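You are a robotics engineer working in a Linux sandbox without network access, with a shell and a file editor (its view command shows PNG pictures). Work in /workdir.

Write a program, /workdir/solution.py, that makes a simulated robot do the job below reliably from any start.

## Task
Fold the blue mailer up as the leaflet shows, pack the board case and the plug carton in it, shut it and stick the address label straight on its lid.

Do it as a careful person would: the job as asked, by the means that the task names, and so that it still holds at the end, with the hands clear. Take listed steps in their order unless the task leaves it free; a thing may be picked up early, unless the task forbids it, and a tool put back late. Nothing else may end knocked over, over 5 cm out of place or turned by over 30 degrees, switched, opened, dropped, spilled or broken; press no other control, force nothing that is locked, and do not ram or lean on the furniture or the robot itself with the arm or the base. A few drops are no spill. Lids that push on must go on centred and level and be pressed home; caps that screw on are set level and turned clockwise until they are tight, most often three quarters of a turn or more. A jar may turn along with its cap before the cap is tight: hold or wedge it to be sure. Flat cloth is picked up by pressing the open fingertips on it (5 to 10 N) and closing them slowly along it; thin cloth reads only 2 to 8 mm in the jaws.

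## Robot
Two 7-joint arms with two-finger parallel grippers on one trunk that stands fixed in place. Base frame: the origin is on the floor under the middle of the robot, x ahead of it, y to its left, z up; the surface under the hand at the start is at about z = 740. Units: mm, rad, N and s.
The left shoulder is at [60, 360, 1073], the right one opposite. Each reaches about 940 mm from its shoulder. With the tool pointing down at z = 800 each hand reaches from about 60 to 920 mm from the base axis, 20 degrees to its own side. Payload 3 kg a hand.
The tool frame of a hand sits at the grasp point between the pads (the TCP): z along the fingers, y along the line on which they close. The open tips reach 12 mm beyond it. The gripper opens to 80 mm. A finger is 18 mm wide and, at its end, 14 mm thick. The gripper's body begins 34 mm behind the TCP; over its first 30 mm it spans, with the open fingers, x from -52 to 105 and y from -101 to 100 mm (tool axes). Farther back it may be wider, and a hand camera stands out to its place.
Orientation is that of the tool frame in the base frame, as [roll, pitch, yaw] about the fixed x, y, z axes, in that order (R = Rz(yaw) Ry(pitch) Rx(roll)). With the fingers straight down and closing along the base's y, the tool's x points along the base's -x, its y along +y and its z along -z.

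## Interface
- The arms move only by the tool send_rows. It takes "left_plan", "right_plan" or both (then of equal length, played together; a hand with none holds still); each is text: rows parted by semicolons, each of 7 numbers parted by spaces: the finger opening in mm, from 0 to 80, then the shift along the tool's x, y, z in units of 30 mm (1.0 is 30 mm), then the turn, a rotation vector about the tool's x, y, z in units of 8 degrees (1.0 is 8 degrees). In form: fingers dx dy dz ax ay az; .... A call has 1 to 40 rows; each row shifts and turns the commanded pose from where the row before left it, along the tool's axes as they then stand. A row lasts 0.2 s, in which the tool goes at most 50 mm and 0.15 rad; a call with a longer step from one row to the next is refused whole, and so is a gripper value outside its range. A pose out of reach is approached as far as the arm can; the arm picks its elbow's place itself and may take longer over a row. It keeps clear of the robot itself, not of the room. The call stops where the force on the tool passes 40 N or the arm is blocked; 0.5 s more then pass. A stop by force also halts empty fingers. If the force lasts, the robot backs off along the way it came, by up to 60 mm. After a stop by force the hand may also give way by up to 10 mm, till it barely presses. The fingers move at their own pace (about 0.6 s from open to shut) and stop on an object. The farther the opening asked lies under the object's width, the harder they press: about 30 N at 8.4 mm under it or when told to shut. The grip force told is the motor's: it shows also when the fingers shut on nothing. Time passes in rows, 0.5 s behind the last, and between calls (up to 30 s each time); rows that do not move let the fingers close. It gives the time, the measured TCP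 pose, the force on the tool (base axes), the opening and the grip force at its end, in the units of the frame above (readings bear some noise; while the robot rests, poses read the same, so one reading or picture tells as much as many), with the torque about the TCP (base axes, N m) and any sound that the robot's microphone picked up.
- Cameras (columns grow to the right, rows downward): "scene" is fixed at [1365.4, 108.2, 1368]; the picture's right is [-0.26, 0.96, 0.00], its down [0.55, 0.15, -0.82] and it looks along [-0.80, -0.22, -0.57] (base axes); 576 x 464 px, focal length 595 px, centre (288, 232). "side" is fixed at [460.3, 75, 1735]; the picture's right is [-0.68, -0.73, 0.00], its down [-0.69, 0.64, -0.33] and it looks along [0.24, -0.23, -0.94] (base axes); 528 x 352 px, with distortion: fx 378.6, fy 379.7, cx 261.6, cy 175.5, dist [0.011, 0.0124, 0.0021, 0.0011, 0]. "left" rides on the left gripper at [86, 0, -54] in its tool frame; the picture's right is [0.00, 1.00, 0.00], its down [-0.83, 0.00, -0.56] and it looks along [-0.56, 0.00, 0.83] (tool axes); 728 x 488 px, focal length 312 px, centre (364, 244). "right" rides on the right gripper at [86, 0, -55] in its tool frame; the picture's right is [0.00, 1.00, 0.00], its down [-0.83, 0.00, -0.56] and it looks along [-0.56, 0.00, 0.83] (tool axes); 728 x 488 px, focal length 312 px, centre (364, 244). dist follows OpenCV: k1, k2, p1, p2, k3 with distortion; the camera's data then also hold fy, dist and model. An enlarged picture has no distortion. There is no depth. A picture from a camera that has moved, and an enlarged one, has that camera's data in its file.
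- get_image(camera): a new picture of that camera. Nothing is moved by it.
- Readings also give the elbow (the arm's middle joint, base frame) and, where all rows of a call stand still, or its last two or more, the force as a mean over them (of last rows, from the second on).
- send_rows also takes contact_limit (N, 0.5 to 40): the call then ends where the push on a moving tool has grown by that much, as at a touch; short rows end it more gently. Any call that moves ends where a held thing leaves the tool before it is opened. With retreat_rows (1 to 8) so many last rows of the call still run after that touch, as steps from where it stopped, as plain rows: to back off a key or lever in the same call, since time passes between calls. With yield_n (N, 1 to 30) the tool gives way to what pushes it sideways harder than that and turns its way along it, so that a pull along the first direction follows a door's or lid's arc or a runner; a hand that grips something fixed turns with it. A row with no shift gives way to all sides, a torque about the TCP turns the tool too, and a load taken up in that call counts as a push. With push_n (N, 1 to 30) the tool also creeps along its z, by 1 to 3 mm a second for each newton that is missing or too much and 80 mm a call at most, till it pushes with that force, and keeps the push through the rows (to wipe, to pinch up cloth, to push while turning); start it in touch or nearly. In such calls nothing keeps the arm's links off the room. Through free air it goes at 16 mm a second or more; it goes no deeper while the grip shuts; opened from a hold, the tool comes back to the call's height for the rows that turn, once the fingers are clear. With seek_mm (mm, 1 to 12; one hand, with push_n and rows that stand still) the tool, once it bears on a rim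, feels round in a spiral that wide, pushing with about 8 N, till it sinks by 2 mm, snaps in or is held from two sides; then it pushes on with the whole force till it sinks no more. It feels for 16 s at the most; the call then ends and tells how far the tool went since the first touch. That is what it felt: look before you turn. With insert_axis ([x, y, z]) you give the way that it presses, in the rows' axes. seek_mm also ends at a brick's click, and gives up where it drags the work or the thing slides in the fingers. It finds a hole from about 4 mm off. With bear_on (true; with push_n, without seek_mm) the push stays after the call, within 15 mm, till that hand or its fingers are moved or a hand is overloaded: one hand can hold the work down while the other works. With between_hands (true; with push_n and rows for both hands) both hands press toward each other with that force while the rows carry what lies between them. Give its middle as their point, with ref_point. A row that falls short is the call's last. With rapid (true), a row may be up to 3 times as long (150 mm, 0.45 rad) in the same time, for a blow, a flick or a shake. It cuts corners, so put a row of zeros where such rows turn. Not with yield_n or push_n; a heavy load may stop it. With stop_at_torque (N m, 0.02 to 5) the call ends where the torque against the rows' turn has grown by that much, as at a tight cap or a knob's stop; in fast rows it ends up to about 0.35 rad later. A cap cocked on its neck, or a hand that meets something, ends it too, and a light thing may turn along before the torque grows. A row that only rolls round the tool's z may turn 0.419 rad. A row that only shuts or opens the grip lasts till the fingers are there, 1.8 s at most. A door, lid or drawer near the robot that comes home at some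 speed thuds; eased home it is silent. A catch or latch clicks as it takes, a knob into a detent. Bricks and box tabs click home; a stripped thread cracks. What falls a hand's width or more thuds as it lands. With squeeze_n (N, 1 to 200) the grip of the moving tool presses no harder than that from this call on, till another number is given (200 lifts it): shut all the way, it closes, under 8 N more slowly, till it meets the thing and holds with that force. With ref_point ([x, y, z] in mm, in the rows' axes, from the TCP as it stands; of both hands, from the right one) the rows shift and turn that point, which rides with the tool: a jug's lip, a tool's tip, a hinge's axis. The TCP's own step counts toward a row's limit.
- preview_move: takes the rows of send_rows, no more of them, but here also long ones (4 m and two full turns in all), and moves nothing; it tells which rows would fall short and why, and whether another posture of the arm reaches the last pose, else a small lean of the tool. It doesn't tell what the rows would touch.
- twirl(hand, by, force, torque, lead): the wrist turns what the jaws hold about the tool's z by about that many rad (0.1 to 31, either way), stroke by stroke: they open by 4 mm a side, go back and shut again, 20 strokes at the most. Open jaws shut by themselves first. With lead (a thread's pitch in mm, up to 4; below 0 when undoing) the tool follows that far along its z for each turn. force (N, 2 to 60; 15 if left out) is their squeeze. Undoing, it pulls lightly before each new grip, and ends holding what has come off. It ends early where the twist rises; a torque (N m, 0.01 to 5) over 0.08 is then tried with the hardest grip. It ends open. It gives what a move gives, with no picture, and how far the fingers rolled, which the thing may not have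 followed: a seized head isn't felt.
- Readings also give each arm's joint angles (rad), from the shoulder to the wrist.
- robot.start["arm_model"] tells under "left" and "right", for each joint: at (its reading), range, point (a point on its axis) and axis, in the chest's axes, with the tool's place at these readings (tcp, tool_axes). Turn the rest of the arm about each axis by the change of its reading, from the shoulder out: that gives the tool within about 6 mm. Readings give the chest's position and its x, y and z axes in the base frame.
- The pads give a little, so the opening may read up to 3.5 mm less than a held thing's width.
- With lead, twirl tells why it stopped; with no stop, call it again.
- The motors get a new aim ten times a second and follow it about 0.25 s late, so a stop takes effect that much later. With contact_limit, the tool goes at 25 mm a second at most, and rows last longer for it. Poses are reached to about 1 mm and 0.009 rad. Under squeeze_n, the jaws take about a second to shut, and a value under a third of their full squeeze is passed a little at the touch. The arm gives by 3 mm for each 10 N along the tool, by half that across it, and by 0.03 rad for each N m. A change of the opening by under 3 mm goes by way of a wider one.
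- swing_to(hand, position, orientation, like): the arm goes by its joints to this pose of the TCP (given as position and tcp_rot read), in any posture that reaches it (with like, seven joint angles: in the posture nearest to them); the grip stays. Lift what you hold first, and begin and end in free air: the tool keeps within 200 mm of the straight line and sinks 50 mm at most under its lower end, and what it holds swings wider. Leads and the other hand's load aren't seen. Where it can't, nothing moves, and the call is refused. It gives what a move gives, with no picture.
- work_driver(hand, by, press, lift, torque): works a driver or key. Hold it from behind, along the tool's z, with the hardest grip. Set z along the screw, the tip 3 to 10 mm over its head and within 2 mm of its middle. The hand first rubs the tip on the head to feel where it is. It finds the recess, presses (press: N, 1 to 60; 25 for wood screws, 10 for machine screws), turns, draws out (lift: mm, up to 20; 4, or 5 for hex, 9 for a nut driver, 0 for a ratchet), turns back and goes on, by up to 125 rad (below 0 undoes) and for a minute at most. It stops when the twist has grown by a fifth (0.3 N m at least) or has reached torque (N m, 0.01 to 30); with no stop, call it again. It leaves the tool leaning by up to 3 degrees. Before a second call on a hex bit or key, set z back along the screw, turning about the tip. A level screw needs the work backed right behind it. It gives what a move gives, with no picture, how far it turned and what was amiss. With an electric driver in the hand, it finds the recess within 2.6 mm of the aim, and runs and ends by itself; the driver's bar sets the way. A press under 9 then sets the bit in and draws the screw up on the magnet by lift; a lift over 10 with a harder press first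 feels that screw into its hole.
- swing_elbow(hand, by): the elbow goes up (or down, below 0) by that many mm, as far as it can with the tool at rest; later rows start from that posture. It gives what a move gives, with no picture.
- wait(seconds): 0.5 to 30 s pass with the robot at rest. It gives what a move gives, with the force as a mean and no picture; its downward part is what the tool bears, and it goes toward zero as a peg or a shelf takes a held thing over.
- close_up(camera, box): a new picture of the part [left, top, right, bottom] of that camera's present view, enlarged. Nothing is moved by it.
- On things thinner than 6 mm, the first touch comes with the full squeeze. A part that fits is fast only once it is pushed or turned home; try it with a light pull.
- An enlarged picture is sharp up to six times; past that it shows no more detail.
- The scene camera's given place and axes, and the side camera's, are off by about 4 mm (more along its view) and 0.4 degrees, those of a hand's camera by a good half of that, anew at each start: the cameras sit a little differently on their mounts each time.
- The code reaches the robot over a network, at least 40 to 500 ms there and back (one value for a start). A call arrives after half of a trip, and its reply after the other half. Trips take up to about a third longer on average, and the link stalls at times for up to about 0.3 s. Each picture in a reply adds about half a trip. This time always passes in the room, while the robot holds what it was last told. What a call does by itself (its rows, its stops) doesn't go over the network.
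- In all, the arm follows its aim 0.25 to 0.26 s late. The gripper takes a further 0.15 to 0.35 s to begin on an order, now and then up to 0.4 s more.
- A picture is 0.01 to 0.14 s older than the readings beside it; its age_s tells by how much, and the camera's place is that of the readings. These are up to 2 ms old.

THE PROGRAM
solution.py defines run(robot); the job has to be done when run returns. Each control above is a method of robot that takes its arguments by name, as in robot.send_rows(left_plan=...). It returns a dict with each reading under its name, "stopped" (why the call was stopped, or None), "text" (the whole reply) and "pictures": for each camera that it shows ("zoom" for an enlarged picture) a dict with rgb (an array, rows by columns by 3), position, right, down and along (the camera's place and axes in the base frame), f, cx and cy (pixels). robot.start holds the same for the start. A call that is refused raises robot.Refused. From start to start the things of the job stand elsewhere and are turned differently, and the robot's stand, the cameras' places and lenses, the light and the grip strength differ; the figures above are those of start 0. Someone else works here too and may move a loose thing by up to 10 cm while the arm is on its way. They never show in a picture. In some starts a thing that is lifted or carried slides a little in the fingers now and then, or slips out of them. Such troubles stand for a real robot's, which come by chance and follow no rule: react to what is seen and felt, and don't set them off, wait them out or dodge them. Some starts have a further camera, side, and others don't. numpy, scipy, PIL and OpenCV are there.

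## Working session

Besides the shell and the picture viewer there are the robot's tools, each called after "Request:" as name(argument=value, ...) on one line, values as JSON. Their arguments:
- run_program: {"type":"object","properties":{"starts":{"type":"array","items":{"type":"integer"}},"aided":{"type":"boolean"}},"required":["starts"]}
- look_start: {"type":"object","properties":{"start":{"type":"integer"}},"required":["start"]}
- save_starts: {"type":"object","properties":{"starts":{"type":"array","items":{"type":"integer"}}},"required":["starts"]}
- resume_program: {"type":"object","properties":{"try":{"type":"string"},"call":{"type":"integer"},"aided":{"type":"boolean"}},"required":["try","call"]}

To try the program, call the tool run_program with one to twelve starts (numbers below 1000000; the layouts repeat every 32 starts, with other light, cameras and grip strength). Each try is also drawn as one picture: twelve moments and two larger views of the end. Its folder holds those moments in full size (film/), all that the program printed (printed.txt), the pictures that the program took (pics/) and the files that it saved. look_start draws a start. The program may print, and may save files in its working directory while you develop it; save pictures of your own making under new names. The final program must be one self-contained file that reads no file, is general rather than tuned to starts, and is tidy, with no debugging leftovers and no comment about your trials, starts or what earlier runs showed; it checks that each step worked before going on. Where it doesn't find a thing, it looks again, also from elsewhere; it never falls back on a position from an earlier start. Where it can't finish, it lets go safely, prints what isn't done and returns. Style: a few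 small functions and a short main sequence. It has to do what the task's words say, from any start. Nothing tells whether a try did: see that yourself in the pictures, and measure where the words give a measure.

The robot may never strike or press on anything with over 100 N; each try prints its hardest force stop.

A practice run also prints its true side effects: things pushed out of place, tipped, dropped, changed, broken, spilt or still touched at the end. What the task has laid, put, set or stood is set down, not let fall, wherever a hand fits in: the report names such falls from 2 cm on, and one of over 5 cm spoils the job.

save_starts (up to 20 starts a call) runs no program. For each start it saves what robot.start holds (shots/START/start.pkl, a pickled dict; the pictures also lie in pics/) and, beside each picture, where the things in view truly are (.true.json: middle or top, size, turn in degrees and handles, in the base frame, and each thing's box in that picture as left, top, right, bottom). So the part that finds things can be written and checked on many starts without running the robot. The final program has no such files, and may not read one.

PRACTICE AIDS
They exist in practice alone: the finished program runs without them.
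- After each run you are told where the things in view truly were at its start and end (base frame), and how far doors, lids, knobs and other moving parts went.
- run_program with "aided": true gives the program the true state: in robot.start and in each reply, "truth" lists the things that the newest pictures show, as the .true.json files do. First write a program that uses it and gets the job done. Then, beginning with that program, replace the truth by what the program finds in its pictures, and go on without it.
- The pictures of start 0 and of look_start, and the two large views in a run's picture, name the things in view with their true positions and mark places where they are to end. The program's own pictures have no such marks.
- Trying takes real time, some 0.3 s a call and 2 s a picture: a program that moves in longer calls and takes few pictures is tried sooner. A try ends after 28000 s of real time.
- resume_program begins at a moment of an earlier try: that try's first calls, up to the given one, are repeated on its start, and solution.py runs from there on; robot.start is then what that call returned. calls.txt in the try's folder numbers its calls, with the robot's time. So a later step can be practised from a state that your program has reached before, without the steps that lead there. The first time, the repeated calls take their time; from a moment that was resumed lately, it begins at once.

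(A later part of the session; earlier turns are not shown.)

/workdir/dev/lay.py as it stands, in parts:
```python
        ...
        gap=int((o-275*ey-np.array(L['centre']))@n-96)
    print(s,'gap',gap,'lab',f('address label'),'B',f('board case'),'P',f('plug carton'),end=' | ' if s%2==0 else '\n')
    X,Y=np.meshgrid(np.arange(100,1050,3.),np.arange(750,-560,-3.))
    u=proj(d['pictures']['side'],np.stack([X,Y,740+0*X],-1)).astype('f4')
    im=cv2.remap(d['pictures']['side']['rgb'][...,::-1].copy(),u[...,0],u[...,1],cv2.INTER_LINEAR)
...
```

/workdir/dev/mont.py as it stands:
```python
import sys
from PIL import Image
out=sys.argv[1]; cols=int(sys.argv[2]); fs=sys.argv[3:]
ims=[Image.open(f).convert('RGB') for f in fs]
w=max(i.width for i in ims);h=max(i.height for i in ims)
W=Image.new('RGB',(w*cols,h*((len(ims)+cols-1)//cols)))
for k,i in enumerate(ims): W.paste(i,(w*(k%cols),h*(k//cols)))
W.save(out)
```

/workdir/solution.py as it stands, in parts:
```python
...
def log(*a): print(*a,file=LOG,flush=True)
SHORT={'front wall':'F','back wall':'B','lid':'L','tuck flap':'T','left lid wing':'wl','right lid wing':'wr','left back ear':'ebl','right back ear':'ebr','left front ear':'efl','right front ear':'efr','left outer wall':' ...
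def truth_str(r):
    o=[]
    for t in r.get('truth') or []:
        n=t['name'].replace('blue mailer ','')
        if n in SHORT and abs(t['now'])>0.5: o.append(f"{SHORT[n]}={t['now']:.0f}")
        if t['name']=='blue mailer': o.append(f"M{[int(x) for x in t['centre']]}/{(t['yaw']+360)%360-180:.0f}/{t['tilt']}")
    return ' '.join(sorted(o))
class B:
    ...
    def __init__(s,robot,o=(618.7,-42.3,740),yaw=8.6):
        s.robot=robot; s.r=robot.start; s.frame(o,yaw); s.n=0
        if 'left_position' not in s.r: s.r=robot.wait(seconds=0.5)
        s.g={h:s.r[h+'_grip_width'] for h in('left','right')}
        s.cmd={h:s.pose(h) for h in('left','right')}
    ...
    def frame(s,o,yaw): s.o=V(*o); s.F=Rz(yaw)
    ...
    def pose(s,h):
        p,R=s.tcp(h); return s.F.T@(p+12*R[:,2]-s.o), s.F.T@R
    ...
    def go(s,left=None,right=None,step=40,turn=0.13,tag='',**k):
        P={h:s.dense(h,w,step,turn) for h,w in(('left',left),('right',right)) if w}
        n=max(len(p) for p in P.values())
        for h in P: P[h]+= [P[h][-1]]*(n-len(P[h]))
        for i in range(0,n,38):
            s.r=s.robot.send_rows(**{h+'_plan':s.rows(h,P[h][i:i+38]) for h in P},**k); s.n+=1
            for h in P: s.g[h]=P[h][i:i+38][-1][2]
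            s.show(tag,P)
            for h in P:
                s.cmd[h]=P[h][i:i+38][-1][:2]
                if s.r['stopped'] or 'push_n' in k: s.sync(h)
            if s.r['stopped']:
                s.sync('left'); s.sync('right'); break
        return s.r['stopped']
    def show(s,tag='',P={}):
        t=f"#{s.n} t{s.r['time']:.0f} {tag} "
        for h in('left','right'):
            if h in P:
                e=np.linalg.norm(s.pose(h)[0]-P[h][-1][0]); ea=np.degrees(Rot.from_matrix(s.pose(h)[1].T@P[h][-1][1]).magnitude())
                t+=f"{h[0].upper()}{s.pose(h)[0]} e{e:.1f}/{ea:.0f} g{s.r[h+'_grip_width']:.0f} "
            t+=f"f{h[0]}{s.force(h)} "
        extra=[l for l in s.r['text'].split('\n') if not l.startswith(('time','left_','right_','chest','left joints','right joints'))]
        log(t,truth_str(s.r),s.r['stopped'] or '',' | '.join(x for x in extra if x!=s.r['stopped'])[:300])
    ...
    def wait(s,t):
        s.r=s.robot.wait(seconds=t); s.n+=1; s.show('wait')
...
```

```bash
cd /workdir
cat > dev/core.py <<'E'
import numpy as np
from scipy.spatial.transform import Rotation

HANDS = ('left', 'right')
SHOULDER = {'left': np.array([60., 360, 1073]), 'right': np.array([60., -360, 1073])}
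TIP = 12.0          # the fingertips reach this far beyond the TCP
FINGER = 14.0       # thickness of a finger
GIVE = np.array([.4, .4, .28])      # mm that an arm gives for each newton


def vec(*a):
    return np.array(a, float)


def sin(a):
    return np.sin(np.radians(a))


def cos(a):
    return np.cos(np.radians(a))


def rot(axis, a):
    return Rotation.from_euler(axis, a, degrees=True).as_matrix()


def tool(heading, lean=0, side=0):
    """Fingers down, camera toward heading; the top leans toward the camera and to its right."""
    return rot('z', heading) @ rot('y', lean) @ rot('x', side) @ np.diag([1., -1, -1])


def split(hand, p, R):
    """Heading (in the wrist's range, so that it can be interpolated) and tilt of a tool pose."""
    axis = np.cross([0, 0, 1], -R[:, 2])
    tilt = axis / (np.linalg.norm(axis) + 1e-12) * np.arctan2(np.linalg.norm(axis), -R[2, 2])
    x = Rotation.from_rotvec(-tilt).apply(R[:, 0])
    back = SHOULDER[hand] - (p - 220 * R[:, 2])
    low = np.degrees(np.arctan2(back[1], back[0])) % 360 - (225 if hand == 'left' else 135)
    return (np.degrees(np.arctan2(x[1], x[0])) - low) % 360 + low, tilt


class Frame:
    def __init__(self, origin, yaw):
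        self.o, self.yaw, self.R = vec(*origin), yaw, rot('z', yaw)

    def out(self, p):
        return self.o + np.asarray(p, float) @ self.R.T

    def into(self, p):
        return (np.asarray(p, float) - self.o) @ self.R


class Arms:
    """Both arms. A pose is (point midway between the fingertips, orientation, opening) in self.frame."""

    def __init__(self, robot):
        self.robot = robot
        self.frame = Frame((0, 0, 0), 0)
        self.now = robot.start if 'left_position' in robot.start else robot.wait(seconds=0.5)
        self.aim = {h: (*self.measured(h), self.now[h + '_grip_width']) for h in HANDS}
        self.bias = {h: np.zeros(3) for h in HANDS}

    def measured(self, hand):
        R = Rotation.from_euler('xyz', self.now[hand + '_tcp_rot']).as_matrix()
        return vec(*self.now[hand + '_position']) + TIP * R[:, 2], R

    def tip(self, hand):
        return self.frame.into(self.measured(hand)[0])

    def goal(self, hand):
        return self.frame.into(self.aim[hand][0] - self.bias[hand])

    def force(self, hand):
        return vec(*self.now[hand + '_wrist_force']) @ self.frame.R

    def width(self, hand):
        return self.now[hand + '_grip_width']

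    def steps(self, hand, way, step, turn):
        p0, R0, g0 = self.aim[hand]
        out = []
        for p, R, g in ((*w, None, None)[:3] for w in way):
            p = p0 if p is None else self.frame.out(p) + self.bias[hand]
            R = R0 if R is None else self.frame.R @ R
            g = g0 if g is None else g
            (h0, t0), (h1, t1) = split(hand, p0, R0), split(hand, p, R)
            swing = abs(h1 - h0) + np.degrees(np.linalg.norm(t1 - t0))
            n = int(max(np.linalg.norm(p - p0) / step, swing / turn)) + 1
            for k in np.arange(1, n + 1) / n:
                Q = Rotation.from_rotvec(t0 + k * (t1 - t0)).as_matrix() @ tool(h0 + k * (h1 - h0))
                out.append((p0 + k * (p - p0), Q, g0 + k * (g - g0)))
            p0, R0, g0 = p, R, g
        return out

    def plan(self, hand, poses):
        rows = []
        for (p0, R0, _), (p, R, g) in zip([self.aim[hand]] + poses, poses):
            shift = R0.T @ (p - TIP * R[:, 2] - p0 + TIP * R0[:, 2]) / 30
            turn = Rotation.from_matrix(R0.T @ R).as_rotvec(degrees=True) / 8
            rows.append(' '.join(f'{x:.5f}' for x in (np.clip(g, 0, 80), *shift, *turn)))
        return ';'.join(rows)

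    def move(self, ways, step=40, turn=8, **options):
        """Takes each hand through its list of poses; returns why it was stopped, or None."""
        poses = {h: self.steps(h, way, step, turn) for h, way in ways.items()}
        n = max(map(len, poses.values()))
        for i in range(0, n, 40):
            part = {h: (p + p[-1:] * n)[i:min(n, i + 40)] for h, p in poses.items()}
            self.now = self.robot.send_rows(**{h + '_plan': self.plan(h, p) for h, p in part.items()}, **options)
            self.aim.update({h: p[-1] for h, p in part.items()})
            if self.now['stopped']:
                self.aim = {h: (*self.measured(h), self.aim[h][2]) for h in HANDS}
                return self.now['stopped']
        return None

    def go(self, hand, *way, **options):
        return self.move({hand: way}, **options)

    def settle(self, *hands):
        """Takes out what the free hands lack of their goals."""
        for _ in range(2):
            goals = {h: self.goal(h) for h in hands}
            errors = {h: goals[h] - self.tip(h) for h in hands}
            if max(map(np.linalg.norm, errors.values())) < 0.8:
                break
            for h in hands:
                self.bias[h] = self.bias[h] + self.frame.R @ errors[h]
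            self.move({h: [(goals[h],)] for h in hands})

    def touch(self, hand, shift, limit=2.0):
        """Moves by shift until the hand meets something; returns whether it did."""
        return bool(self.go(hand, (self.goal(hand) + shift,), step=2, contact_limit=limit))

    def bear(self, hand, force, axes=(1, 1, 1), tries=4, tolerance=2.0):
        """Shifts the hand's aim until it feels that force along the given axes."""
        for _ in range(tries):
            excess = (self.force(hand) - force) * axes
            if np.linalg.norm(excess) < tolerance:
                return True
            self.go(hand, (self.goal(hand) + excess * GIVE,), (), ())
        return False
E
cat > dev/dbg.py <<'E'

# ---------------------------------------------------------------- development only
import sys, time, pickle, json
np.set_printoptions(precision=1,suppress=True,linewidth=200)
LOG=open('log.txt','w')
def log(*a): print(*a,file=LOG,flush=True)
SHORT={'front wall':'F','back wall':'B','lid':'L','tuck flap':'T','left lid wing':'wl','right lid wing':'wr','left back ear':'ebl','right back ear':'ebr','left front ear':'efl','right front ear':'efr','left outer wall':'Ol','right outer wall':'Or','left wall top':'Tl','right wall top':'Tr','left inner wall':'Il','right inner wall':'Ir'}
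TRUE={}
class Spy:
    def __init__(s,robot):
        s.robot=robot; s.start=robot.start; s.Refused=robot.Refused; s.n=0; s.arms=None; s.last={}; s.eat(robot.start)
    def eat(s,r):
        for t in r.get('truth') or []: TRUE[SHORT.get(t['name'].replace('blue mailer ',''),t['name'])]=t
    def truth(s,full=False):
        o=[]
        for n,t in sorted(TRUE.items()):
            if n in SHORT.values():
                v=f"{t['now']:.0f}".replace('-0','0')
                if (full and v!='0') or abs(float(v)-float(s.last.get(n,0)))>1: o.append(f'{n}={v}'); s.last[n]=v
            elif n in('blue mailer','board case','plug carton','address label'):
                v=f"{[int(x) for x in t['centre']]}/{(t['yaw']+360)%360-180:.0f}/{t['tilt']}".replace(' ','')
                if v!=s.last.get(n): o.append(n.split()[1][0].upper()+v); s.last[n]=v
        return ' '.join(o)
    def __getattr__(s,name):
        def call(**k):
            f=sys._getframe(1); tags=[]
            while f and f.f_code.co_name!='run' and len(tags)<9:
                if f.f_code.co_name not in('move','go','<lambda>','<listcomp>','<dictcomp>'): tags.append(f.f_code.co_name)
                f=f.f_back
            r=getattr(s.robot,name)(**k); s.n+=1; s.eat(r); a=s.arms
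            t=f"#{s.n} {'<'.join(tags[:2])} "
            if name=='send_rows' and a:
                a.now=r; t+=f"t{r['time']:.0f} "
                for h in HANDS:
                    if h+'_plan' in k: t+=f"{h[0].upper()}{a.tip(h)} g{a.width(h):.0f} f{a.force(h)} "
                    elif np.linalg.norm(a.force(h))>2.5: t+=f"f{h[0]}{np.round(a.force(h)).astype(int)} "
                extra=[l for l in r['text'].split('\n') if not l.startswith(('time','left_','right_','chest','left joints','right joints')) and l!=r['stopped']]
                t=' '.join(t.split()).replace('[ ','[')+' '+s.truth()+' '+(r['stopped'] or '')+' '+' | '.join(extra)[:200]
            else: t+=name+' '+str(k.get('camera',''))+' '+s.truth()
            log(t); return r
        return call
def begin(robot):
    spy=Spy(robot); a=Arms(spy); spy.arms=a
    if 'blue mailer' not in TRUE: spy.get_image(camera='scene')
    if 'blue mailer' in TRUE: a.frame=true_frame()
    return a
def true_frame():
    t=TRUE['blue mailer']; return Frame((*t['centre'][:2],740),(t['yaw']+360)%360-180)
def ang(k): return TRUE[k]['now']
def snap(a,cam='scene',size=200,at=(0,0,40)):
    """enlarged picture around a point of the box frame"""
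    if cam in HANDS: return a.robot.get_image(camera=cam)
    c=CAMS.get(cam) or a.robot.get_image(camera=cam)['pictures'][cam]; CAMS[cam]=c
    d=a.frame.out(at)-c['position']; z=d@c['along']; u=c['cx']+c['f']*(d@c['right'])/z; v=c['cy']+c['f']*(d@c['down'])/z; w=size*c['f']/z
    H,W=c['rgb'].shape[:2]
    return a.robot.close_up(camera=cam,box=[int(max(0,u-w)),int(max(0,v-.8*w)),int(min(W,u+w)),int(min(H,v+.8*w))])
CAMS={}
E
cat > mk <<'E'
#!/bin/bash
cd /workdir; cat dev/core.py dev/job.py dev/dbg.py dev/$1.py > solution.py; python3 -m py_compile solution.py
E
chmod +x mk
cat > dev/job.py <<'E'


HINGE_X, HINGE_Y, HINGE_Z = 93.3, 56.3, 1.5


def hold_floor(arms, hand, force=18):
    arms.bear(hand, vec(0, 0, force))


def raise_front(arms, holder, worker):
    upright, leaning = tool(180, 0, 2), tool(90, 25)
    arms.move({worker: [((45, 134, 60), upright, 0), ((45, 134, 8),)],
               holder: [((0, -22, 60), tool(-90, 22), 60), ((0, -22, 12),)]})
    arms.settle(worker, holder)
    arms.touch(worker, vec(0, 0, -14))
    table = arms.tip(worker)[2]
    arms.touch(holder, vec(0, 0, -14))
    hold_floor(arms, holder)
    arms.go(worker, ((45, 127, table + .3),), (), (), step=3)
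    arms.bear(worker, vec(0, 9, 0), axes=(0, 1, 0), tolerance=1.5)
    start = arms.goal(worker)
    for part in ((4, 8, 12, 16, 20), (25, 30, 35, 40, 45), (50, 55, 60, 65, 70)):
        arms.go(worker, *[(start + 58.2 * vec(0, cos(a) - 1, sin(a)),) for a in part], step=5)
    arms.go(worker, ((45, 105, 45),), ((45, 135, 35),), ((45, 150, 35),))
    arms.go(worker, ((35, 150, 35), leaning), ((35, 120, 20),))

    def behind(a, r=46, off=7):
        return 35, HINGE_Y + r * cos(a) + off * sin(a), HINGE_Z + r * sin(a) - off * cos(a)
    arms.go(worker, *[(behind(a),) for a in range(45, 131, 5)], step=6)
    for a in (136, 142, 148, 154):
        arms.go(worker, (behind(a),), (), ())
    arms.go(worker, *[(behind(a),) for a in range(140, 69, -10)], ((35, 110, 80),))
    arms.go(holder, ((0, -25, 120),))
E
cat > dev/e2.py <<'E'
def run(robot):
    a=begin(robot); a.frame=Frame((618.7,-42.3,740),8.6)
    raise_front(a,'right','left')
    snap(a)
E
./mk e2
```

```text
(no output)
```

Request:
run_program(starts=[0], aided=true)

```text
start 0: the program crashed; ended at 11 s after 5 calls; force stops 0; side effects: ship box is still touched; picture: runs/015_start0/film.png
truly, at the start (base frame, mm): blue mailer middle [619.0, -42.0, 741.0], turned -171.0 degrees; board case middle [910.0, -261.0, 748.0], turned 99.0 degrees; blue mailer inside top [619.0, -46.0, 743.0], turned -171.0 degrees; plug carton middle [837.0, -142.0, 748.0], turned -177.0 degrees; address label middle [420.0, -212.0, 815.0], turned -172.0 degrees; label feeder middle [425.0, -253.0, 777.0], turned -172.0 degrees; blue mailer right lid wing middle [542.0, -227.0, 741.0], turned to 0.0 degrees (shut 90.0, open 0.0); blue mailer right back ear middle [518.0, -143.0, 741.0], turned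 to 0.0 degrees (shut 90.0, open 0.0); blue mailer lid middle [644.0, -211.0, 741.0], turned to -0.0 degrees (shut 90.0, open 0.0); blue mailer tuck flap middle [656.0, -291.0, 741.0], turned to -0.0 degrees (shut 90.0, open 0.0); leaflet middle [695.0, -433.0, 873.0], turned 180.0 degrees; blue mailer right wall top middle [465.0, -66.0, 741.0], turned to 0.0 degrees (shut 90.0, open 0.0); blue mailer right inner wall middle [433.0, -71.0, 741.0], turned to 0.0 degrees (shut 90.0, open 0.0); blue mailer back wall middle [632.0, -128.0, 741.0], turned to -0.0 degrees (shut 90.0, open 0.0); blue mailer right outer wall middle [497.0, -61.0, 741.0], turned to -0.0 degrees (shut 90.0, open 0.0); blue mailer front wall middle [606.0, 42.0, 741.0], turned to 0.0 degrees (shut 90.0, open 0.0)
truly, at the end (base frame, mm): blue mailer middle [619.0, -42.0, 741.0], turned -171.0 degrees; board case middle [910.0, -261.0, 748.0], turned 99.0 degrees; blue mailer inside top [619.0, -46.0, 743.0], turned -171.0 degrees; plug carton middle [837.0, -142.0, 748.0], turned -177.0 degrees; address label middle [420.0, -212.0, 815.0], turned -172.0 degrees; blue mailer back wall middle [632.0, -128.0, 741.0], turned to 0.0 degrees (shut 90.0, open 0.0); blue mailer front wall middle [606.0, 42.0, 741.0], turned to -0.0 degrees (shut 90.0, open 0.0); blue mailer left front ear middle [720.0, 58.0, 742.0], turned to -0.0 degrees (shut 90.0, open 0.0); blue mailer right outer wall middle [497.0, -61.0, 742.0], turned to 0.0 degrees (shut 90.0, open 0.0); blue mailer left outer wall middle [740.0, -24.0, 742.0], turned to 0.0 degrees (shut 90.0, open 0.0); blue mailer right back ear middle [518.0, -143.0, 742.0], turned to 0.0 degrees (shut 90.0, open 0.0); blue mailer left back ear middle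 [745.0, -109.0, 742.0], turned to 0.0 degrees (shut 90.0, open 0.0); blue mailer lid middle [644.0, -211.0, 741.0], turned to -0.0 degrees (shut 90.0, open 0.0); blue mailer right wall top middle [465.0, -66.0, 742.0], turned to -0.0 degrees (shut 90.0, open 0.0); blue mailer left wall top middle [773.0, -19.0, 742.0], turned to -0.0 degrees (shut 90.0, open 0.0); blue mailer right front ear middle [493.0, 24.0, 742.0], turned to 0.0 degrees (shut 90.0, open 0.0)
truly, parts that move: blue mailer right lid wing turns from 90 (shut) to 0 (open) degrees: 0 at the start, 0 to 0 on the way, 0 at the end; blue mailer right back ear turns from 90 (shut) to 0 (open) degrees: 0 at the start, 0 to 0 on the way, 0 at the end; blue mailer lid turns from 90 (shut) to 0 (open) degrees: -0 at the start, -0 to -0 on the way, -0 at the end; blue mailer tuck flap turns from 90 (shut) to 0 (open) degrees: -0 at the start, -0 to -0 on the way, -0 at the end; blue mailer right wall top turns from 90 (shut) to 0 (open) degrees: 0 at the start, 0 to 0 on the way, -0 at the end; blue mailer right inner wall turns from 90 (shut) to 0 (open) degrees: 0 at the start, 0 to 0 on the way, 0 at the end; blue mailer back wall turns from 90 (shut) to 0 (open) degrees: -0 at the start, -0 to -0 on the way, 0 at the end; blue mailer right outer wall turns from 90 (shut) to 0 (open) degrees: -0 at the start, -0 to -0 on the way, 0 at the end
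Traceback (most recent call last):
  File "solution.py", line 234, in run
    raise_front(a,'right','left')
    ~~~~~~~~~~~^^^^^^^^^^^^^^^^^^
  File "solution.py", line 159, in raise_front
    hold_floor(arms, holder)
    ~~~~~~~~~~^^^^^^^^^^^^^^
  File "solution.py", line 148, in hold_floor
    arms.bear(hand, vec(0, 0, force))
    ~~~~~~~~~^^^^^^^^^^^^^^^^^^^^^^^^
  File "solution.py", line 140, in bear
    self.go(hand, (self.goal(hand) + excess * GIVE,), (), ())
    ~~~~~~~^^^^^^^^^^^^^^^^^^^^^^^^^^^^^^^^^^^^^^^^^^^^^^^^^^
  File "solution.py", line 117, in go
    return self.move({hand: way}, **options)
           ~~~~~~~~~^^^^^^^^^^^^^^^^^^^^^^^^
  File "solution.py", line 105, in move
    poses = {h: self.steps(h, way, step, turn) for h, way in ways.items()}
                ~~~~~~~~~~^^^^^^^^^^^^^^^^^^^^
  File "solution.py", line 82, in steps
    for p, R, g in ((*w, None, None)[:3] for w in way):
        ^^^^^^^
ValueError: not enough values to unpack (expected 3, got 2)
```

```bash
cd /workdir && ./lg
```

```text
#1 raise_front t5 L[44.9 134.7 9.6] g0 f[0.5 0.4 0.4] R[-0.2 -22.1 11.8] g60 f[-0.4 0.4 1.2] L[420,-212,815]/8/0 M[619,-42,741]/9/0 C[910,-261,748]/-81/0 C[837,-142,748]/3/0  
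#2 settle<raise_front t6 L[44.6 133.5 6.8] g0 f[-0. -0.2 0.5] R[-0.3 -22. 11.8] g60 f[0. 0. -0.4]   
#3 settle<raise_front t7 L[45.8 133.6 7.9] g0 f[-0.4 -0.1 0.3] R[-0.3 -22.2 12.7] g60 f[0.3 -0. -0.3]   
#4 touch<raise_front t9 L[45.7 133.8 0.9] g0 f[-0.4 -0.2 -0.5]  stopped in row 6 (left hand): touch
#5 touch<raise_front t11 R[-1. -22. 6.6] g60 f[0.1 0.1 0.2]  stopped in row 5 (right hand): touch
```

```bash
cd /workdir && sed -i 's/(\*w, None, None)\[:3\]/(*w, None, None, None)[:3]/' dev/core.py && ./mk e2
```

```text
(no output)
```

Request:
run_program(starts=[0], aided=true)

```text
start 0: the program ran to its end; ended at 47 s after 25 calls; force stops 0; side effects: none; picture: runs/016_start0/film.png
truly, at the start (base frame, mm): blue mailer middle [619.0, -42.0, 741.0], turned -171.0 degrees; board case middle [910.0, -261.0, 748.0], turned 99.0 degrees; blue mailer inside top [619.0, -46.0, 743.0], turned -171.0 degrees; plug carton middle [837.0, -142.0, 748.0], turned -177.0 degrees; address label middle [420.0, -212.0, 815.0], turned -172.0 degrees; label feeder middle [425.0, -253.0, 777.0], turned -172.0 degrees; blue mailer right lid wing middle [542.0, -227.0, 741.0], turned to 0.0 degrees (shut 90.0, open 0.0); blue mailer right back ear middle [518.0, -143.0, 741.0], turned to 0.0 degrees (shut 90.0, open 0.0); blue mailer lid middle [644.0, -211.0, 741.0], turned to -0.0 degrees (shut 90.0, open 0.0); blue mailer tuck flap middle [656.0, -291.0, 741.0], turned to -0.0 degrees (shut 90.0, open 0.0); leaflet middle [695.0, -433.0, 873.0], turned 180.0 degrees; blue mailer right wall top middle [465.0, -66.0, 741.0], turned to 0.0 degrees (shut 90.0, open 0.0); blue mailer right inner wall middle [433.0, -71.0, 741.0], turned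 to 0.0 degrees (shut 90.0, open 0.0); blue mailer back wall middle [632.0, -128.0, 741.0], turned to -0.0 degrees (shut 90.0, open 0.0); blue mailer right outer wall middle [497.0, -61.0, 741.0], turned to -0.0 degrees (shut 90.0, open 0.0); blue mailer front wall middle [606.0, 42.0, 741.0], turned to 0.0 degrees (shut 90.0, open 0.0)
truly, at the end (base frame, mm): blue mailer middle [619.0, -43.0, 741.0], turned -172.0 degrees; board case middle [910.0, -261.0, 748.0], turned 99.0 degrees; blue mailer inside top [620.0, -47.0, 743.0], turned -172.0 degrees; plug carton middle [837.0, -142.0, 748.0], turned -177.0 degrees; address label middle [420.0, -212.0, 815.0], turned -172.0 degrees; blue mailer front wall middle [607.0, 41.0, 749.0], turned to 14.4 degrees (shut 90.0, open 0.0); blue mailer left front ear middle [721.0, 56.0, 748.0], turned to -0.0 degrees (shut 90.0, open 0.0); blue mailer back wall middle [631.0, -128.0, 742.0], turned to 0.0 degrees (shut 90.0, open 0.0); blue mailer right front ear middle [493.0, 23.0, 748.0], turned to 0.0 degrees (shut 90.0, open 0.0); blue mailer left outer wall middle [741.0, -26.0, 742.0], turned to 0.0 degrees (shut 90.0, open 0.0); blue mailer left back ear middle [745.0, -110.0, 742.0], turned to 0.0 degrees (shut 90.0, open 0.0); blue mailer right outer wall middle [497.0, -61.0, 742.0], turned to 0.1 degrees (shut 90.0, open 0.0); blue mailer right back ear middle [518.0, -143.0, 742.0], turned to 0.0 degrees (shut 90.0, open 0.0); blue mailer left wall top middle [773.0, -21.0, 742.0], turned to -0.0 degrees (shut 90.0, open 0.0); blue mailer lid middle [644.0, -212.0, 742.0], turned to -0.0 degrees (shut 90.0, open 0.0); blue mailer right wall top middle [465.0, -66.0, 742.0], turned to -0.0 degrees (shut 90.0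, open 0.0)
truly, parts that move: blue mailer right lid wing turns from 90 (shut) to 0 (open) degrees: 0 at the start, 0 to 0 on the way, 0 at the end; blue mailer right back ear turns from 90 (shut) to 0 (open) degrees: 0 at the start, 0 to 0 on the way, 0 at the end; blue mailer lid turns from 90 (shut) to 0 (open) degrees: -0 at the start, -0 to -0 on the way, -0 at the end; blue mailer tuck flap turns from 90 (shut) to 0 (open) degrees: -0 at the start, -0 to -0 on the way, -0 at the end; blue mailer right wall top turns from 90 (shut) to 0 (open) degrees: 0 at the start, 0 to 0 on the way, -0 at the end; blue mailer right inner wall turns from 90 (shut) to 0 (open) degrees: 0 at the start, 0 to 0 on the way, 0 at the end; blue mailer back wall turns from 90 (shut) to 0 (open) degrees: -0 at the start, -0 to 0.9 on the way, 0 at the end; blue mailer right outer wall turns from 90 (shut) to 0 (open) degrees: -0 at the start, -0 to 0.1 on the way, 0.1 at the end
```

```bash
cd /workdir && ./lg
```

```text
#1 raise_front t5 L[44.8 134.5 9.9] g0 f[0.5 0.4 0.4] R[-0.6 -21.7 12.2] g60 f[-0.5 0.4 1.2] L[420,-212,815]/8/0 M[619,-42,741]/9/0 C[910,-261,748]/-81/0 C[837,-142,748]/3/0  
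#2 settle<raise_front t6 L[45.3 133.6 6.5] g0 f[-0.1 -0.2 0.5] R[0.3 -22.7 11.4] g60 f[-1. 0.1 0.9]   
#3 settle<raise_front t7 L[45.2 133.6 7.9] g0 f[0.1 -0.2 0.1] R[0.2 -21.5 12.6] g60 f[-0.9 0.3 0.4]   
#4 touch<raise_front t9 L[45.1 133.6 0.8] g0 f[0.3 0.5 0.6]  stopped in row 6 (left hand): touch
#5 touch<raise_front t10 R[-0.3 -21.9 6.7] g60 f[-0.3 -1. 0.6]  stopped in row 5 (right hand): touch
#6 bear<hold_floor t12 R[-0.2 -21.9 6.4] g60 f[-3.1 -0.5 11.2]   
#7 bear<hold_floor t13 R[-0.2 -21.9 6.4] g60 f[-2. 0.9 12. ]   
#8 bear<hold_floor t14 R[-0.2 -21.9 6.3] g60 f[-1.5 0.4 15.6]   
#9 bear<hold_floor t16 R[-0.2 -21.9 6.3] g60 f[-0.9 -0.3 16.6]   
#10 raise_front t18 L[44.7 128.2 1.1] g0 f[-0.6 1.5 0.4] fr[-1 1 16]   
#11 bear<raise_front t19 L[44.8 127.7 1.1] g0 f[-0. 8.5 1.2] fr[-1 1 16] M[619,-43,741]/9/0  
#12 raise_front t21 L[45.3 124.5 19. ] g0 f[0.6 8.6 -2.2] fr[-3 0 18] F=15 M[619,-43,742]/8/1  
#13 raise_front t23 L[43.3 107.6 43.3] g0 f[1.3 1.2 0.1] fr[-2 0 18] M[619,-43,741]/8/0  
#14 raise_front t26 L[44.2 86.4 55.9] g0 f[0.4 0.5 -0.5] fr[-1 1 17]   
#15 raise_front t28 L[43.7 150.7 34.5] g0 f[0.1 0.5 -0.4] fr[-2 -1 18]   
#16 raise_front t31 L[38.4 118.6 17.7] g0 f[-0.3 0.9 0.2] fr[-2 0 18]   
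#17 raise_front t37 L[34. 31.5 41. ] g0 f[0.3 0.3 0.3] fr[-2 -2 16]   
#18 raise_front t38 L[33.5 27.4 38.3] g0 f[0.3 -0.5 0. ] fr[-2 -1 16]   
#19 raise_front t39 L[33.7 23.4 35.5] g0 f[0.4 0. 1.3] fr[-1 -1 16]   
#20 raise_front t41 L[34.1 19.8 31.2] g0 f[-0.5 0.3 -0.1] fr[-1 -1 16]   
#21 raise_front t42 L[33.1 17.4 27.7] g0 f[0.3 -0. 0.3] fr[-1 -2 16]   
#22 raise_front t45 L[33.2 109.3 78.9] g0 f[-0.9 1.5 -0.4] fr[0 0 17]   
#23 raise_front t46 R[3.3 -23.4 119.1] g60 f[0.5 -0.1 -0.8]   
#24 snap get_image scene 
#25 snap close_up scene 
```

```bash
cd /workdir
python3 - <<'E'
import re
s=open('dev/core.py').read()
s=s.replace("out.append((p0 + k * (p - p0), Q, g0 + k * (g - g0)))","out.append((p0 + k * (p - p0), Q, g))")
open('dev/core.py','w').write(s)
E
cat > dev/job.py <<'E'


HINGE_X, HINGE_Y, HINGE_Z = 93.3, 56.3, 1.5
UP = vec(0, 0, 1)


def press_down(arms, hand, force):
    arms.touch(hand, -14 * UP)
    arms.bear(hand, force * UP)


def lift_edge(arms, hand, out, radius, push, angle, pose=lambda a: None):
    """Raises a flat panel by rubbing its edge upward. The hand stands on the table 5 mm outside the edge.
    The first stroke only leaves the edge standing clear of the table; the second takes it higher up the finger."""
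    foot = arms.goal(hand)
    for rest, top in ((0, 28), (5, angle)):
        arms.go(hand, (foot - 6 * out,), (), (), step=3)
        arms.bear(hand, push * out, axes=abs(out), tolerance=1.2, tries=6)
        start = arms.goal(hand)
        arc = [(start + radius * ((cos(a) - cos(rest)) * out + (sin(a) - sin(rest)) * UP), pose(a))
               for a in np.linspace(rest, top, int(top / 4))]
        arms.go(hand, *arc, step=12)
        if not rest:
            arms.go(hand, (foot + radius * sin(top) * UP, pose(0)), (foot + 3 * UP,), (foot,), step=15)


def raise_front(arms, holder, worker):
    upright, leaning = tool(180, 0, 2), tool(90, 25)
    arms.move({worker: [((45, 134, 60), upright, 0), ((45, 134, 8),)],
               holder: [((0, -22, 60), tool(-90, 22), 60), ((0, -22, 12),)]})
    arms.settle(worker, holder)
    arms.touch(worker, -14 * UP)
    press_down(arms, holder, 18)
    lift_edge(arms, worker, vec(0, 1, 0), 58.2, 9, 70)
    arms.go(worker, ((45, 105, 45),), ((45, 135, 35),), ((45, 150, 35),))
    arms.go(worker, ((35, 150, 35), leaning), ((35, 120, 20),))

    def behind(a, r=46, off=7):
        return 35, HINGE_Y + r * cos(a) + off * sin(a), HINGE_Z + r * sin(a) - off * cos(a)
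    arms.go(worker, *[(behind(a),) for a in range(45, 131, 5)], step=6)
    for a in (136, 142, 148, 154):
        arms.go(worker, (behind(a),), (), ())
    arms.go(worker, *[(behind(a),) for a in range(140, 69, -10)], ((35, 110, 80),))
    arms.go(holder, ((0, -25, 120),))


def raise_back(arms, holder, worker):
    def pose(a):
        return tool(20 * cos(min(a, 90)), 0, 5)
    R = pose(0)
    spot = vec(106, -207, 0) + (5 - 40) * R[:, 1]
    arms.move({worker: [(spot + 120 * UP, R, 80), (spot + 12 * UP,)],
               holder: [((-30, 25, 130), tool(90, 8), 60), ((-30, 25, 12),)]})
    arms.settle(worker, holder)
    arms.touch(worker, -14 * UP)
    press_down(arms, holder, 14)
    lift_edge(arms, worker, vec(0, -1, 0), 151, 4.5, 105, pose)
E
cat > dev/e2.py <<'E'
def run(robot):
    a=begin(robot); a.frame=Frame((618.7,-42.3,740),8.6)
    raise_front(a,'right','left')
    snap(a)
    raise_back(a,'left','right')
    snap(a,size=300)
E
./mk e2
```

```text
(no output)
```

Request:
run_program(starts=[0], aided=true)

```text
start 0: the program ran to its end; ended at 101 s after 55 calls; force stops 0; side effects: ship box is still touched; picture: runs/017_start0/film.png
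truly, at the start (base frame, mm): blue mailer middle [619.0, -42.0, 741.0], turned -171.0 degrees; board case middle [910.0, -261.0, 748.0], turned 99.0 degrees; blue mailer inside top [619.0, -46.0, 743.0], turned -171.0 degrees; plug carton middle [837.0, -142.0, 748.0], turned -177.0 degrees; address label middle [420.0, -212.0, 815.0], turned -172.0 degrees; label feeder middle [425.0, -253.0, 777.0], turned -172.0 degrees; blue mailer right lid wing middle [542.0, -227.0, 741.0], turned to 0.0 degrees (shut 90.0, open 0.0); blue mailer right back ear middle [518.0, -143.0, 741.0], turned to 0.0 degrees (shut 90.0, open 0.0); blue mailer lid middle [644.0, -211.0, 741.0], turned to -0.0 degrees (shut 90.0, open 0.0); blue mailer tuck flap middle [656.0, -291.0, 741.0], turned to -0.0 degrees (shut 90.0, open 0.0); leaflet middle [695.0, -433.0, 873.0], turned 180.0 degrees; blue mailer right wall top middle [465.0, -66.0, 741.0], turned to 0.0 degrees (shut 90.0, open 0.0); blue mailer right inner wall middle [433.0, -71.0, 741.0], turned to 0.0 degrees (shut 90.0, open 0.0); blue mailer back wall middle [632.0, -128.0, 741.0], turned to -0.0 degrees (shut 90.0, open 0.0); blue mailer right outer wall middle [497.0, -61.0, 741.0], turned to -0.0 degrees (shut 90.0, open 0.0); blue mailer front wall middle [606.0, 42.0, 741.0], turned to 0.0 degrees (shut 90.0, open 0.0)
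truly, at the end (base frame, mm): blue mailer middle [619.0, -44.0, 741.0], turned -172.0 degrees; board case middle [910.0, -261.0, 748.0], turned 99.0 degrees; blue mailer inside top [620.0, -47.0, 743.0], turned -172.0 degrees; plug carton middle [837.0, -142.0, 748.0], turned -177.0 degrees; address label middle [420.0, -212.0, 815.0], turned -172.0 degrees; blue mailer front wall middle [610.0, 17.0, 770.0], turned to 80.4 degrees (shut 90.0, open 0.0); blue mailer right front ear middle [496.0, 4.0, 769.0], turned to -7.0 degrees (shut 90.0, open 0.0); blue mailer right outer wall middle [497.0, -61.0, 741.0], turned to 0.0 degrees (shut 90.0, open 0.0); blue mailer back wall middle [631.0, -129.0, 742.0], turned to 0.0 degrees (shut 90.0, open 0.0); blue mailer left front ear middle [723.0, 36.0, 769.0], turned to -7.0 degrees (shut 90.0, open 0.0); blue mailer right wall top middle [465.0, -66.0, 742.0], turned to -0.0 degrees (shut 90.0, open 0.0); blue mailer right back ear middle [517.0, -144.0, 742.0], turned to 0.0 degrees (shut 90.0, open 0.0); blue mailer left outer wall middle [741.0, -26.0, 742.0], turned to 0.0 degrees (shut 90.0, open 0.0); blue mailer right inner wall middle [433.0, -70.0, 742.0], turned to -0.0 degrees (shut 90.0, open 0.0); blue mailer left wall top middle [773.0, -21.0, 742.0], turned to -0.0 degrees (shut 90.0, open 0.0); blue mailer left inner wall middle [805.0, -17.0, 742.0], turned to -0.0 degrees (shut 90.0, open 0.0)
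truly, parts that move: blue mailer right lid wing turns from 90 (shut) to 0 (open) degrees: 0 at the start, 0 to 0 on the way, 0 at the end; blue mailer right back ear turns from 90 (shut) to 0 (open) degrees: 0 at the start, 0 to 0 on the way, 0 at the end; blue mailer lid turns from 90 (shut) to 0 (open) degrees: -0 at the start, -0 to -0 on the way, -0 at the end; blue mailer tuck flap turns from 90 (shut) to 0 (open) degrees: -0 at the start, -0 to -0 on the way, 0 at the end; blue mailer right wall top turns from 90 (shut) to 0 (open) degrees: 0 at the start, 0 to 0 on the way, -0 at the end; blue mailer right inner wall turns from 90 (shut) to 0 (open) degrees: 0 at the start, 0 to 0 on the way, -0 at the end; blue mailer back wall turns from 90 (shut) to 0 (open) degrees: -0 at the start, -0 to 0.1 on the way, 0 at the end; blue mailer right outer wall turns from 90 (shut) to 0 (open) degrees: -0 at the start, -0 to -0 on the way, 0 at the end
```

```bash
cd /workdir && ./lg
```

```text
#1 raise_front t4 L[48.2 134.8 9.2] g0 f[0.4 0.4 0.5] R[-0.6 -21.9 12. ] g60 f[-0.5 0.4 1.5] L[420,-212,815]/8/0 M[619,-42,741]/9/0 C[910,-261,748]/-81/0 C[837,-142,748]/3/0  
#2 settle<raise_front t5 L[43.8 134.6 7.7] g0 f[-0. -0.2 0.4] R[0. -22. 11.4] g60 f[-1. 0.1 0.9]   
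#3 settle<raise_front t6 L[43.8 133.6 7.8] g0 f[0.1 -0.2 0.1] R[0. -21.8 11.6] g60 f[-0.3 -0.1 -0.3]   
#4 touch<raise_front t8 L[43. 132.9 0.7] g0 f[-0.6 -0.3 -0.1]  stopped in row 6 (left hand): touch
#5 touch<press_down t10 R[-0.2 -21.3 6.8] g60 f[0.5 -0.9 0.3]  stopped in row 5 (right hand): touch
#6 bear<press_down t11 R[-0. -21.2 6.5] g60 f[-3.2 -0.1 7.8]   
#7 bear<press_down t13 R[-0. -21.2 6.4] g60 f[-2.1 0.7 16. ]   
#8 bear<press_down t14 R[-0. -21.2 6.4] g60 f[-2.6 -0.9 18.5]   
#9 bear<press_down t15 R[-0. -21.2 6.4] g60 f[0.9 1. 16.7]   
#10 lift_edge<raise_front t17 L[43.1 128.5 1. ] g0 f[0.9 0.4 0.9] fr[1 0 18]   
#11 bear<lift_edge t18 L[43. 127.9 0.8] g0 f[-0. 9.8 3.6] fr[1 1 17]   
#12 lift_edge<raise_front t20 L[43.3 122. 26.1] g0 f[1.9 7. -1.6] fr[0 1 16] F=25 M[619,-43,741]/8/0  
#13 lift_edge<raise_front t22 L[42.2 132.5 1.5] g0 f[0.7 -0.7 0.3] fr[1 0 17] F=6  
#14 lift_edge<raise_front t24 L[42.7 127.4 1.4] g0 f[0.8 1.2 0.4] fr[2 0 16]   
#15 bear<lift_edge t25 L[42.9 126.3 1.2] g0 f[-1.5 5.7 0.7] fr[1 0 16]   
#16 bear<lift_edge t27 L[42.8 125.9 1. ] g0 f[-1.8 7.1 1.3] fr[1 1 16]   
#17 bear<lift_edge t28 L[42.9 125.8 0.7] g0 f[-1.9 8.9 1.6] fr[2 1 16]   
#18 lift_edge<raise_front t32 L[43.4 86.6 51. ] g0 f[3.7 4.6 2.1] fr[1 0 16] F=72  
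#19 raise_front t34 L[42.6 151.3 33.5] g0 f[0.7 -1. 0.9] fr[1 -2 17] F=34  
#20 raise_front t38 L[33.6 119.6 18.6] g0 f[0.6 0.1 1. ] fr[2 -2 15]   
#21 raise_front t43 L[34.6 33.3 42.3] g0 f[0.1 3.9 0.1] fr[1 -1 16] F=126  
#22 raise_front t45 L[34.4 28.8 39.7] g0 f[-0.2 3. 0.6] fr[2 -1 15] F=131  
#23 raise_front t46 L[34.5 24.9 36. ] g0 f[-1.9 5.4 1. ] fr[2 -1 15] F=137 efl=-4 efr=-4  
#24 raise_front t47 L[34.2 22.8 33.6] g0 f[-2.7 8. 3.1] fr[2 -1 15] F=140 efl=-11 efr=-11  
#25 raise_front t49 L[34.5 19.6 30. ] g0 f[-4.3 10.1 5.6] fr[2 -1 15] F=145 M[619,-44,741]/8/0 efl=-22 efr=-22  
#26 raise_front t51 L[33.4 109.2 78.8] g0 f[0.4 0. -0.7] fr[1 -1 15] F=80 efl=-7 efr=-7  
#27 raise_front t53 R[1. -24. 119.2] g60 f[-0.5 0.6 -0.5] M[619,-44,742]/8/0  
#28 snap get_image scene 
#29 snap close_up scene 
#30 raise_back t59 L[-31.6 22. 8.5] g60 f[-0.8 -0.5 -0.5] R[95.1 -175.7 14.6] g80 f[0.1 0.6 0.4]   
#31 settle<raise_back t60 L[-30. 25. 12.] g60 f[-0.4 0.4 0.1] R[94.7 -174.3 14.6] g80 f[-0.3 0.7 -0.1]   
#32 touch<raise_back t62 R[94.5 -172.7 6.7] g80 f[-0.1 0.4 0.4]  stopped in row 7 (right hand): touch
#33 touch<press_down t64 L[-29.6 24.9 4.4] g60 f[-0.8 -0.1 -0.1] M[619,-44,741]/8/0 stopped in row 6 (left hand): touch
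#34 bear<press_down t65 L[-29.4 24.8 4.1] g60 f[-2. 2.2 8.2]   
#35 bear<press_down t67 L[-29.3 24.8 4.1] g60 f[1.4 0.4 10.4]   
#36 bear<press_down t68 L[-29.3 24.8 4.1] g60 f[0.1 1.6 12.6]   
#37 bear<press_down t69 L[-29.3 24.8 4.1] g60 f[-1. -0.2 13.1]   
#38 lift_edge<raise_back t71 fl[0 -1 13] R[95.1 -168.1 7.4] g80 f[0.7 0.5 0.7]   
#39 bear<lift_edge t72 fl[0 -1 14] R[94.5 -166.1 7.4] g80 f[-1. -0.2 0.1]   
#40 bear<lift_edge t74 fl[-2 0 13] R[94.9 -163.5 7.8] g80 f[0.4 0.2 0.7]   
#41 bear<lift_edge t75 fl[0 -1 13] R[94.4 -161.5 7.8] g80 f[-0.1 -1. 0. ]   
#42 bear<lift_edge t76 fl[-1 -1 13] R[94.3 -161. 7.6] g80 f[-0.2 -1. 0.9]   
#43 bear<lift_edge t78 fl[0 -2 13] R[93.9 -159.8 8. ] g80 f[-0.3 0.1 0.2]   
#44 bear<lift_edge t79 fl[0 0 13] R[94.4 -158. 7.6] g80 f[-0.1 -0.4 2. ]   
#45 lift_edge<raise_back t82 fl[-1 0 12] R[93.9 -138.4 78.6] g80 f[0. -0.4 0.3]   
#46 lift_edge<raise_back t85 fl[-1 0 12] R[95.5 -172.6 6.5] g80 f[-0. -0.9 0.9]   
#47 lift_edge<raise_back t87 fl[0 0 12] R[94.4 -167.1 7. ] g80 f[-0.9 -2. 2.2]   
#48 bear<lift_edge t88 fl[-1 -1 12] R[94.2 -166.6 7. ] g80 f[0.1 -2.5 2.6]   
#49 bear<lift_edge t90 fl[0 0 13] R[94.3 -166.7 6.9] g80 f[1.1 -2.1 3.1]   
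#50 bear<lift_edge t91 fl[0 -1 13] R[93.9 -165.2 6.9] g80 f[1.2 -1.3 2.8]   
#51 bear<lift_edge t92 fl[1 -1 13] R[93.7 -164. 7. ] g80 f[1. -2.6 2.6]   
#52 bear<lift_edge t94 fl[-1 0 12] R[93.7 -164. 7. ] g80 f[0.8 -2.9 2. ]   
#53 bear<lift_edge t95 fl[1 0 13] R[94.2 -162.8 6.8] g80 f[-0.8 -2.3 4.1]   
#54 lift_edge<raise_back t101 fl[0 -1 12] R[93.4 26.4 137.5] g80 f[0.7 -0.2 0.7]   
#55 snap close_up scene 
```

```bash
cd /workdir && cat > dev/e3.py <<'E'
def run(robot):
    a=begin(robot); a.frame=Frame((618.9,-43.6,740),8.4)
    R=tool(20,0,3); spot=vec(106,-207,0)+(3-40)*R[:,1]
    a.go('right',(spot+10*UP,R)); a.settle('right'); a.touch('right',-14*UP)
    c=a.robot.get_image(camera='right')['pictures']['right']
    p=a.measured('right'); q=p[0]+42*p[1][:,1]-5*p[1][:,2]
    d=q-c['position']; z=d@c['along']; u=c['cx']+c['f']*(d@c['right'])/z; v=c['cy']+c['f']*(d@c['down'])/z
    a.robot.close_up(camera='right',box=[int(u-60),int(v-45),int(u+60),int(v+45)])
    snap(a,size=45,at=(106,-207,10))
E
./mk e3
```

```text
(no output)
```

Request:
resume_program(try="017_start0", call=31, aided=true)

```text
start 0: the program ran to its end; ended at 57 s after 7 calls; force stops 5, the hardest at 46 N; side effects: ship box left dust is still touched; picture: runs/018_start0/film.png
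truly, at the start (base frame, mm): blue mailer middle [619.0, -42.0, 741.0], turned -171.0 degrees; board case middle [910.0, -261.0, 748.0], turned 99.0 degrees; blue mailer inside top [619.0, -46.0, 743.0], turned -171.0 degrees; plug carton middle [837.0, -142.0, 748.0], turned -177.0 degrees; address label middle [420.0, -212.0, 815.0], turned -172.0 degrees; label feeder middle [425.0, -253.0, 777.0], turned -172.0 degrees; blue mailer right lid wing middle [542.0, -227.0, 741.0], turned to 0.0 degrees (shut 90.0, open 0.0); blue mailer right back ear middle [518.0, -143.0, 741.0], turned to 0.0 degrees (shut 90.0, open 0.0); blue mailer lid middle [644.0, -211.0, 741.0], turned to -0.0 degrees (shut 90.0, open 0.0); blue mailer tuck flap middle [656.0, -291.0, 741.0], turned to -0.0 degrees (shut 90.0, open 0.0); leaflet middle [695.0, -433.0, 873.0], turned 180.0 degrees; blue mailer right wall top middle [465.0, -66.0, 741.0], turned to 0.0 degrees (shut 90.0, open 0.0); blue mailer right inner wall middle [433.0, -71.0, 741.0], turned to 0.0 degrees (shut 90.0, open 0.0); blue mailer back wall middle [632.0, -128.0, 741.0], turned to -0.0 degrees (shut 90.0, open 0.0); blue mailer right outer wall middle [497.0, -61.0, 741.0], turned to -0.0 degrees (shut 90.0, open 0.0); blue mailer front wall middle [606.0, 42.0, 741.0], turned to 0.0 degrees (shut 90.0, open 0.0)
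truly, at the end (base frame, mm): blue mailer middle [620.0, -47.0, 742.0], turned -172.0 degrees; board case middle [910.0, -261.0, 748.0], turned 99.0 degrees; blue mailer inside top [620.0, -51.0, 743.0], turned -172.0 degrees; plug carton middle [837.0, -142.0, 748.0], turned -177.0 degrees; address label middle [420.0, -212.0, 815.0], turned -172.0 degrees; blue mailer left lid wing middle [745.0, -203.0, 742.0], turned to -0.0 degrees (shut 90.0, open 0.0); blue mailer left back ear middle [745.0, -115.0, 742.0], turned to 0.1 degrees (shut 90.0, open 0.0); blue mailer lid middle [642.0, -216.0, 742.0], turned to -0.1 degrees (shut 90.0, open 0.0); blue mailer front wall middle [608.0, 38.0, 746.0], turned to 8.6 degrees (shut 90.0, open 0.0); blue mailer tuck flap middle [653.0, -296.0, 742.0], turned to 0.1 degrees (shut 90.0, open 0.0); blue mailer back wall middle [631.0, -132.0, 742.0], turned to 0.0 degrees (shut 90.0, open 0.0); blue mailer right front ear middle [494.0, 22.0, 746.0], turned to 0.0 degrees (shut 90.0, open 0.0); blue mailer left outer wall middle [741.0, -30.0, 742.0], turned to 0.1 degrees (shut 90.0, open 0.0); blue mailer left front ear middle [722.0, 52.0, 746.0], turned to 0.0 degrees (shut 90.0, open 0.0); blue mailer left wall top middle [774.0, -26.0, 742.0], turned to -0.0 degrees (shut 90.0, open 0.0); blue mailer left inner wall middle [806.0, -22.0, 742.0], turned to -0.0 degrees (shut 90.0, open 0.0)
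truly, parts that move: blue mailer right lid wing turns from 90 (shut) to 0 (open) degrees: 0 at the start, 0 to 0 on the way, 0 at the end; blue mailer right back ear turns from 90 (shut) to 0 (open) degrees: 0 at the start, 0 to 0 on the way, 0 at the end; blue mailer lid turns from 90 (shut) to 0 (open) degrees: -0 at the start, -0.1 to 0.1 on the way, -0.1 at the end; blue mailer tuck flap turns from 90 (shut) to 0 (open) degrees: -0 at the start, -0 to 0.1 on the way, 0.1 at the end; blue mailer right wall top turns from 90 (shut) to 0 (open) degrees: 0 at the start, 0 to 0 on the way, -0 at the end; blue mailer right inner wall turns from 90 (shut) to 0 (open) degrees: 0 at the start, 0 to 0 on the way, 0 at the end; blue mailer back wall turns from 90 (shut) to 0 (open) degrees: -0 at the start, -0 to 0.3 on the way, 0 at the end; blue mailer right outer wall turns from 90 (shut) to 0 (open) degrees: -0 at the start, -0 to 0.2 on the way, 0.1 at the end
```

```bash
cd /workdir && ./lg; d=$(ls -d runs/* | tail -1); ls $d/pics; python3 dev/mont.py dev/a.png 2 $(ls $d/pics/*zoom*.png | tail -2)
```

```text
#1 t53 R[93.3 -171.6 14.7] g80 f[0.8 -0.1 -0.1] F=9 L[420,-212,815]/8/0 M[620,-47,742]/8/0 C[910,-261,748]/-81/0 C[837,-142,748]/3/0  
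#2 settle t54 R[93.4 -171.8 11.3] g80 f[0.5 0.2 -0.4]   
#3 touch t55 R[93.2 -172.6 5.7] g80 f[0.4 0.1 0.6]  stopped in row 5 (right hand): touch
#4  get_image right 
#5  close_up right 
#6 snap get_image scene 
#7 snap close_up scene 
045_right.json
045_right.png
046_zoom.json
046_zoom.png
047_scene.json
047_scene.png
048_zoom.json
048_zoom.png
```

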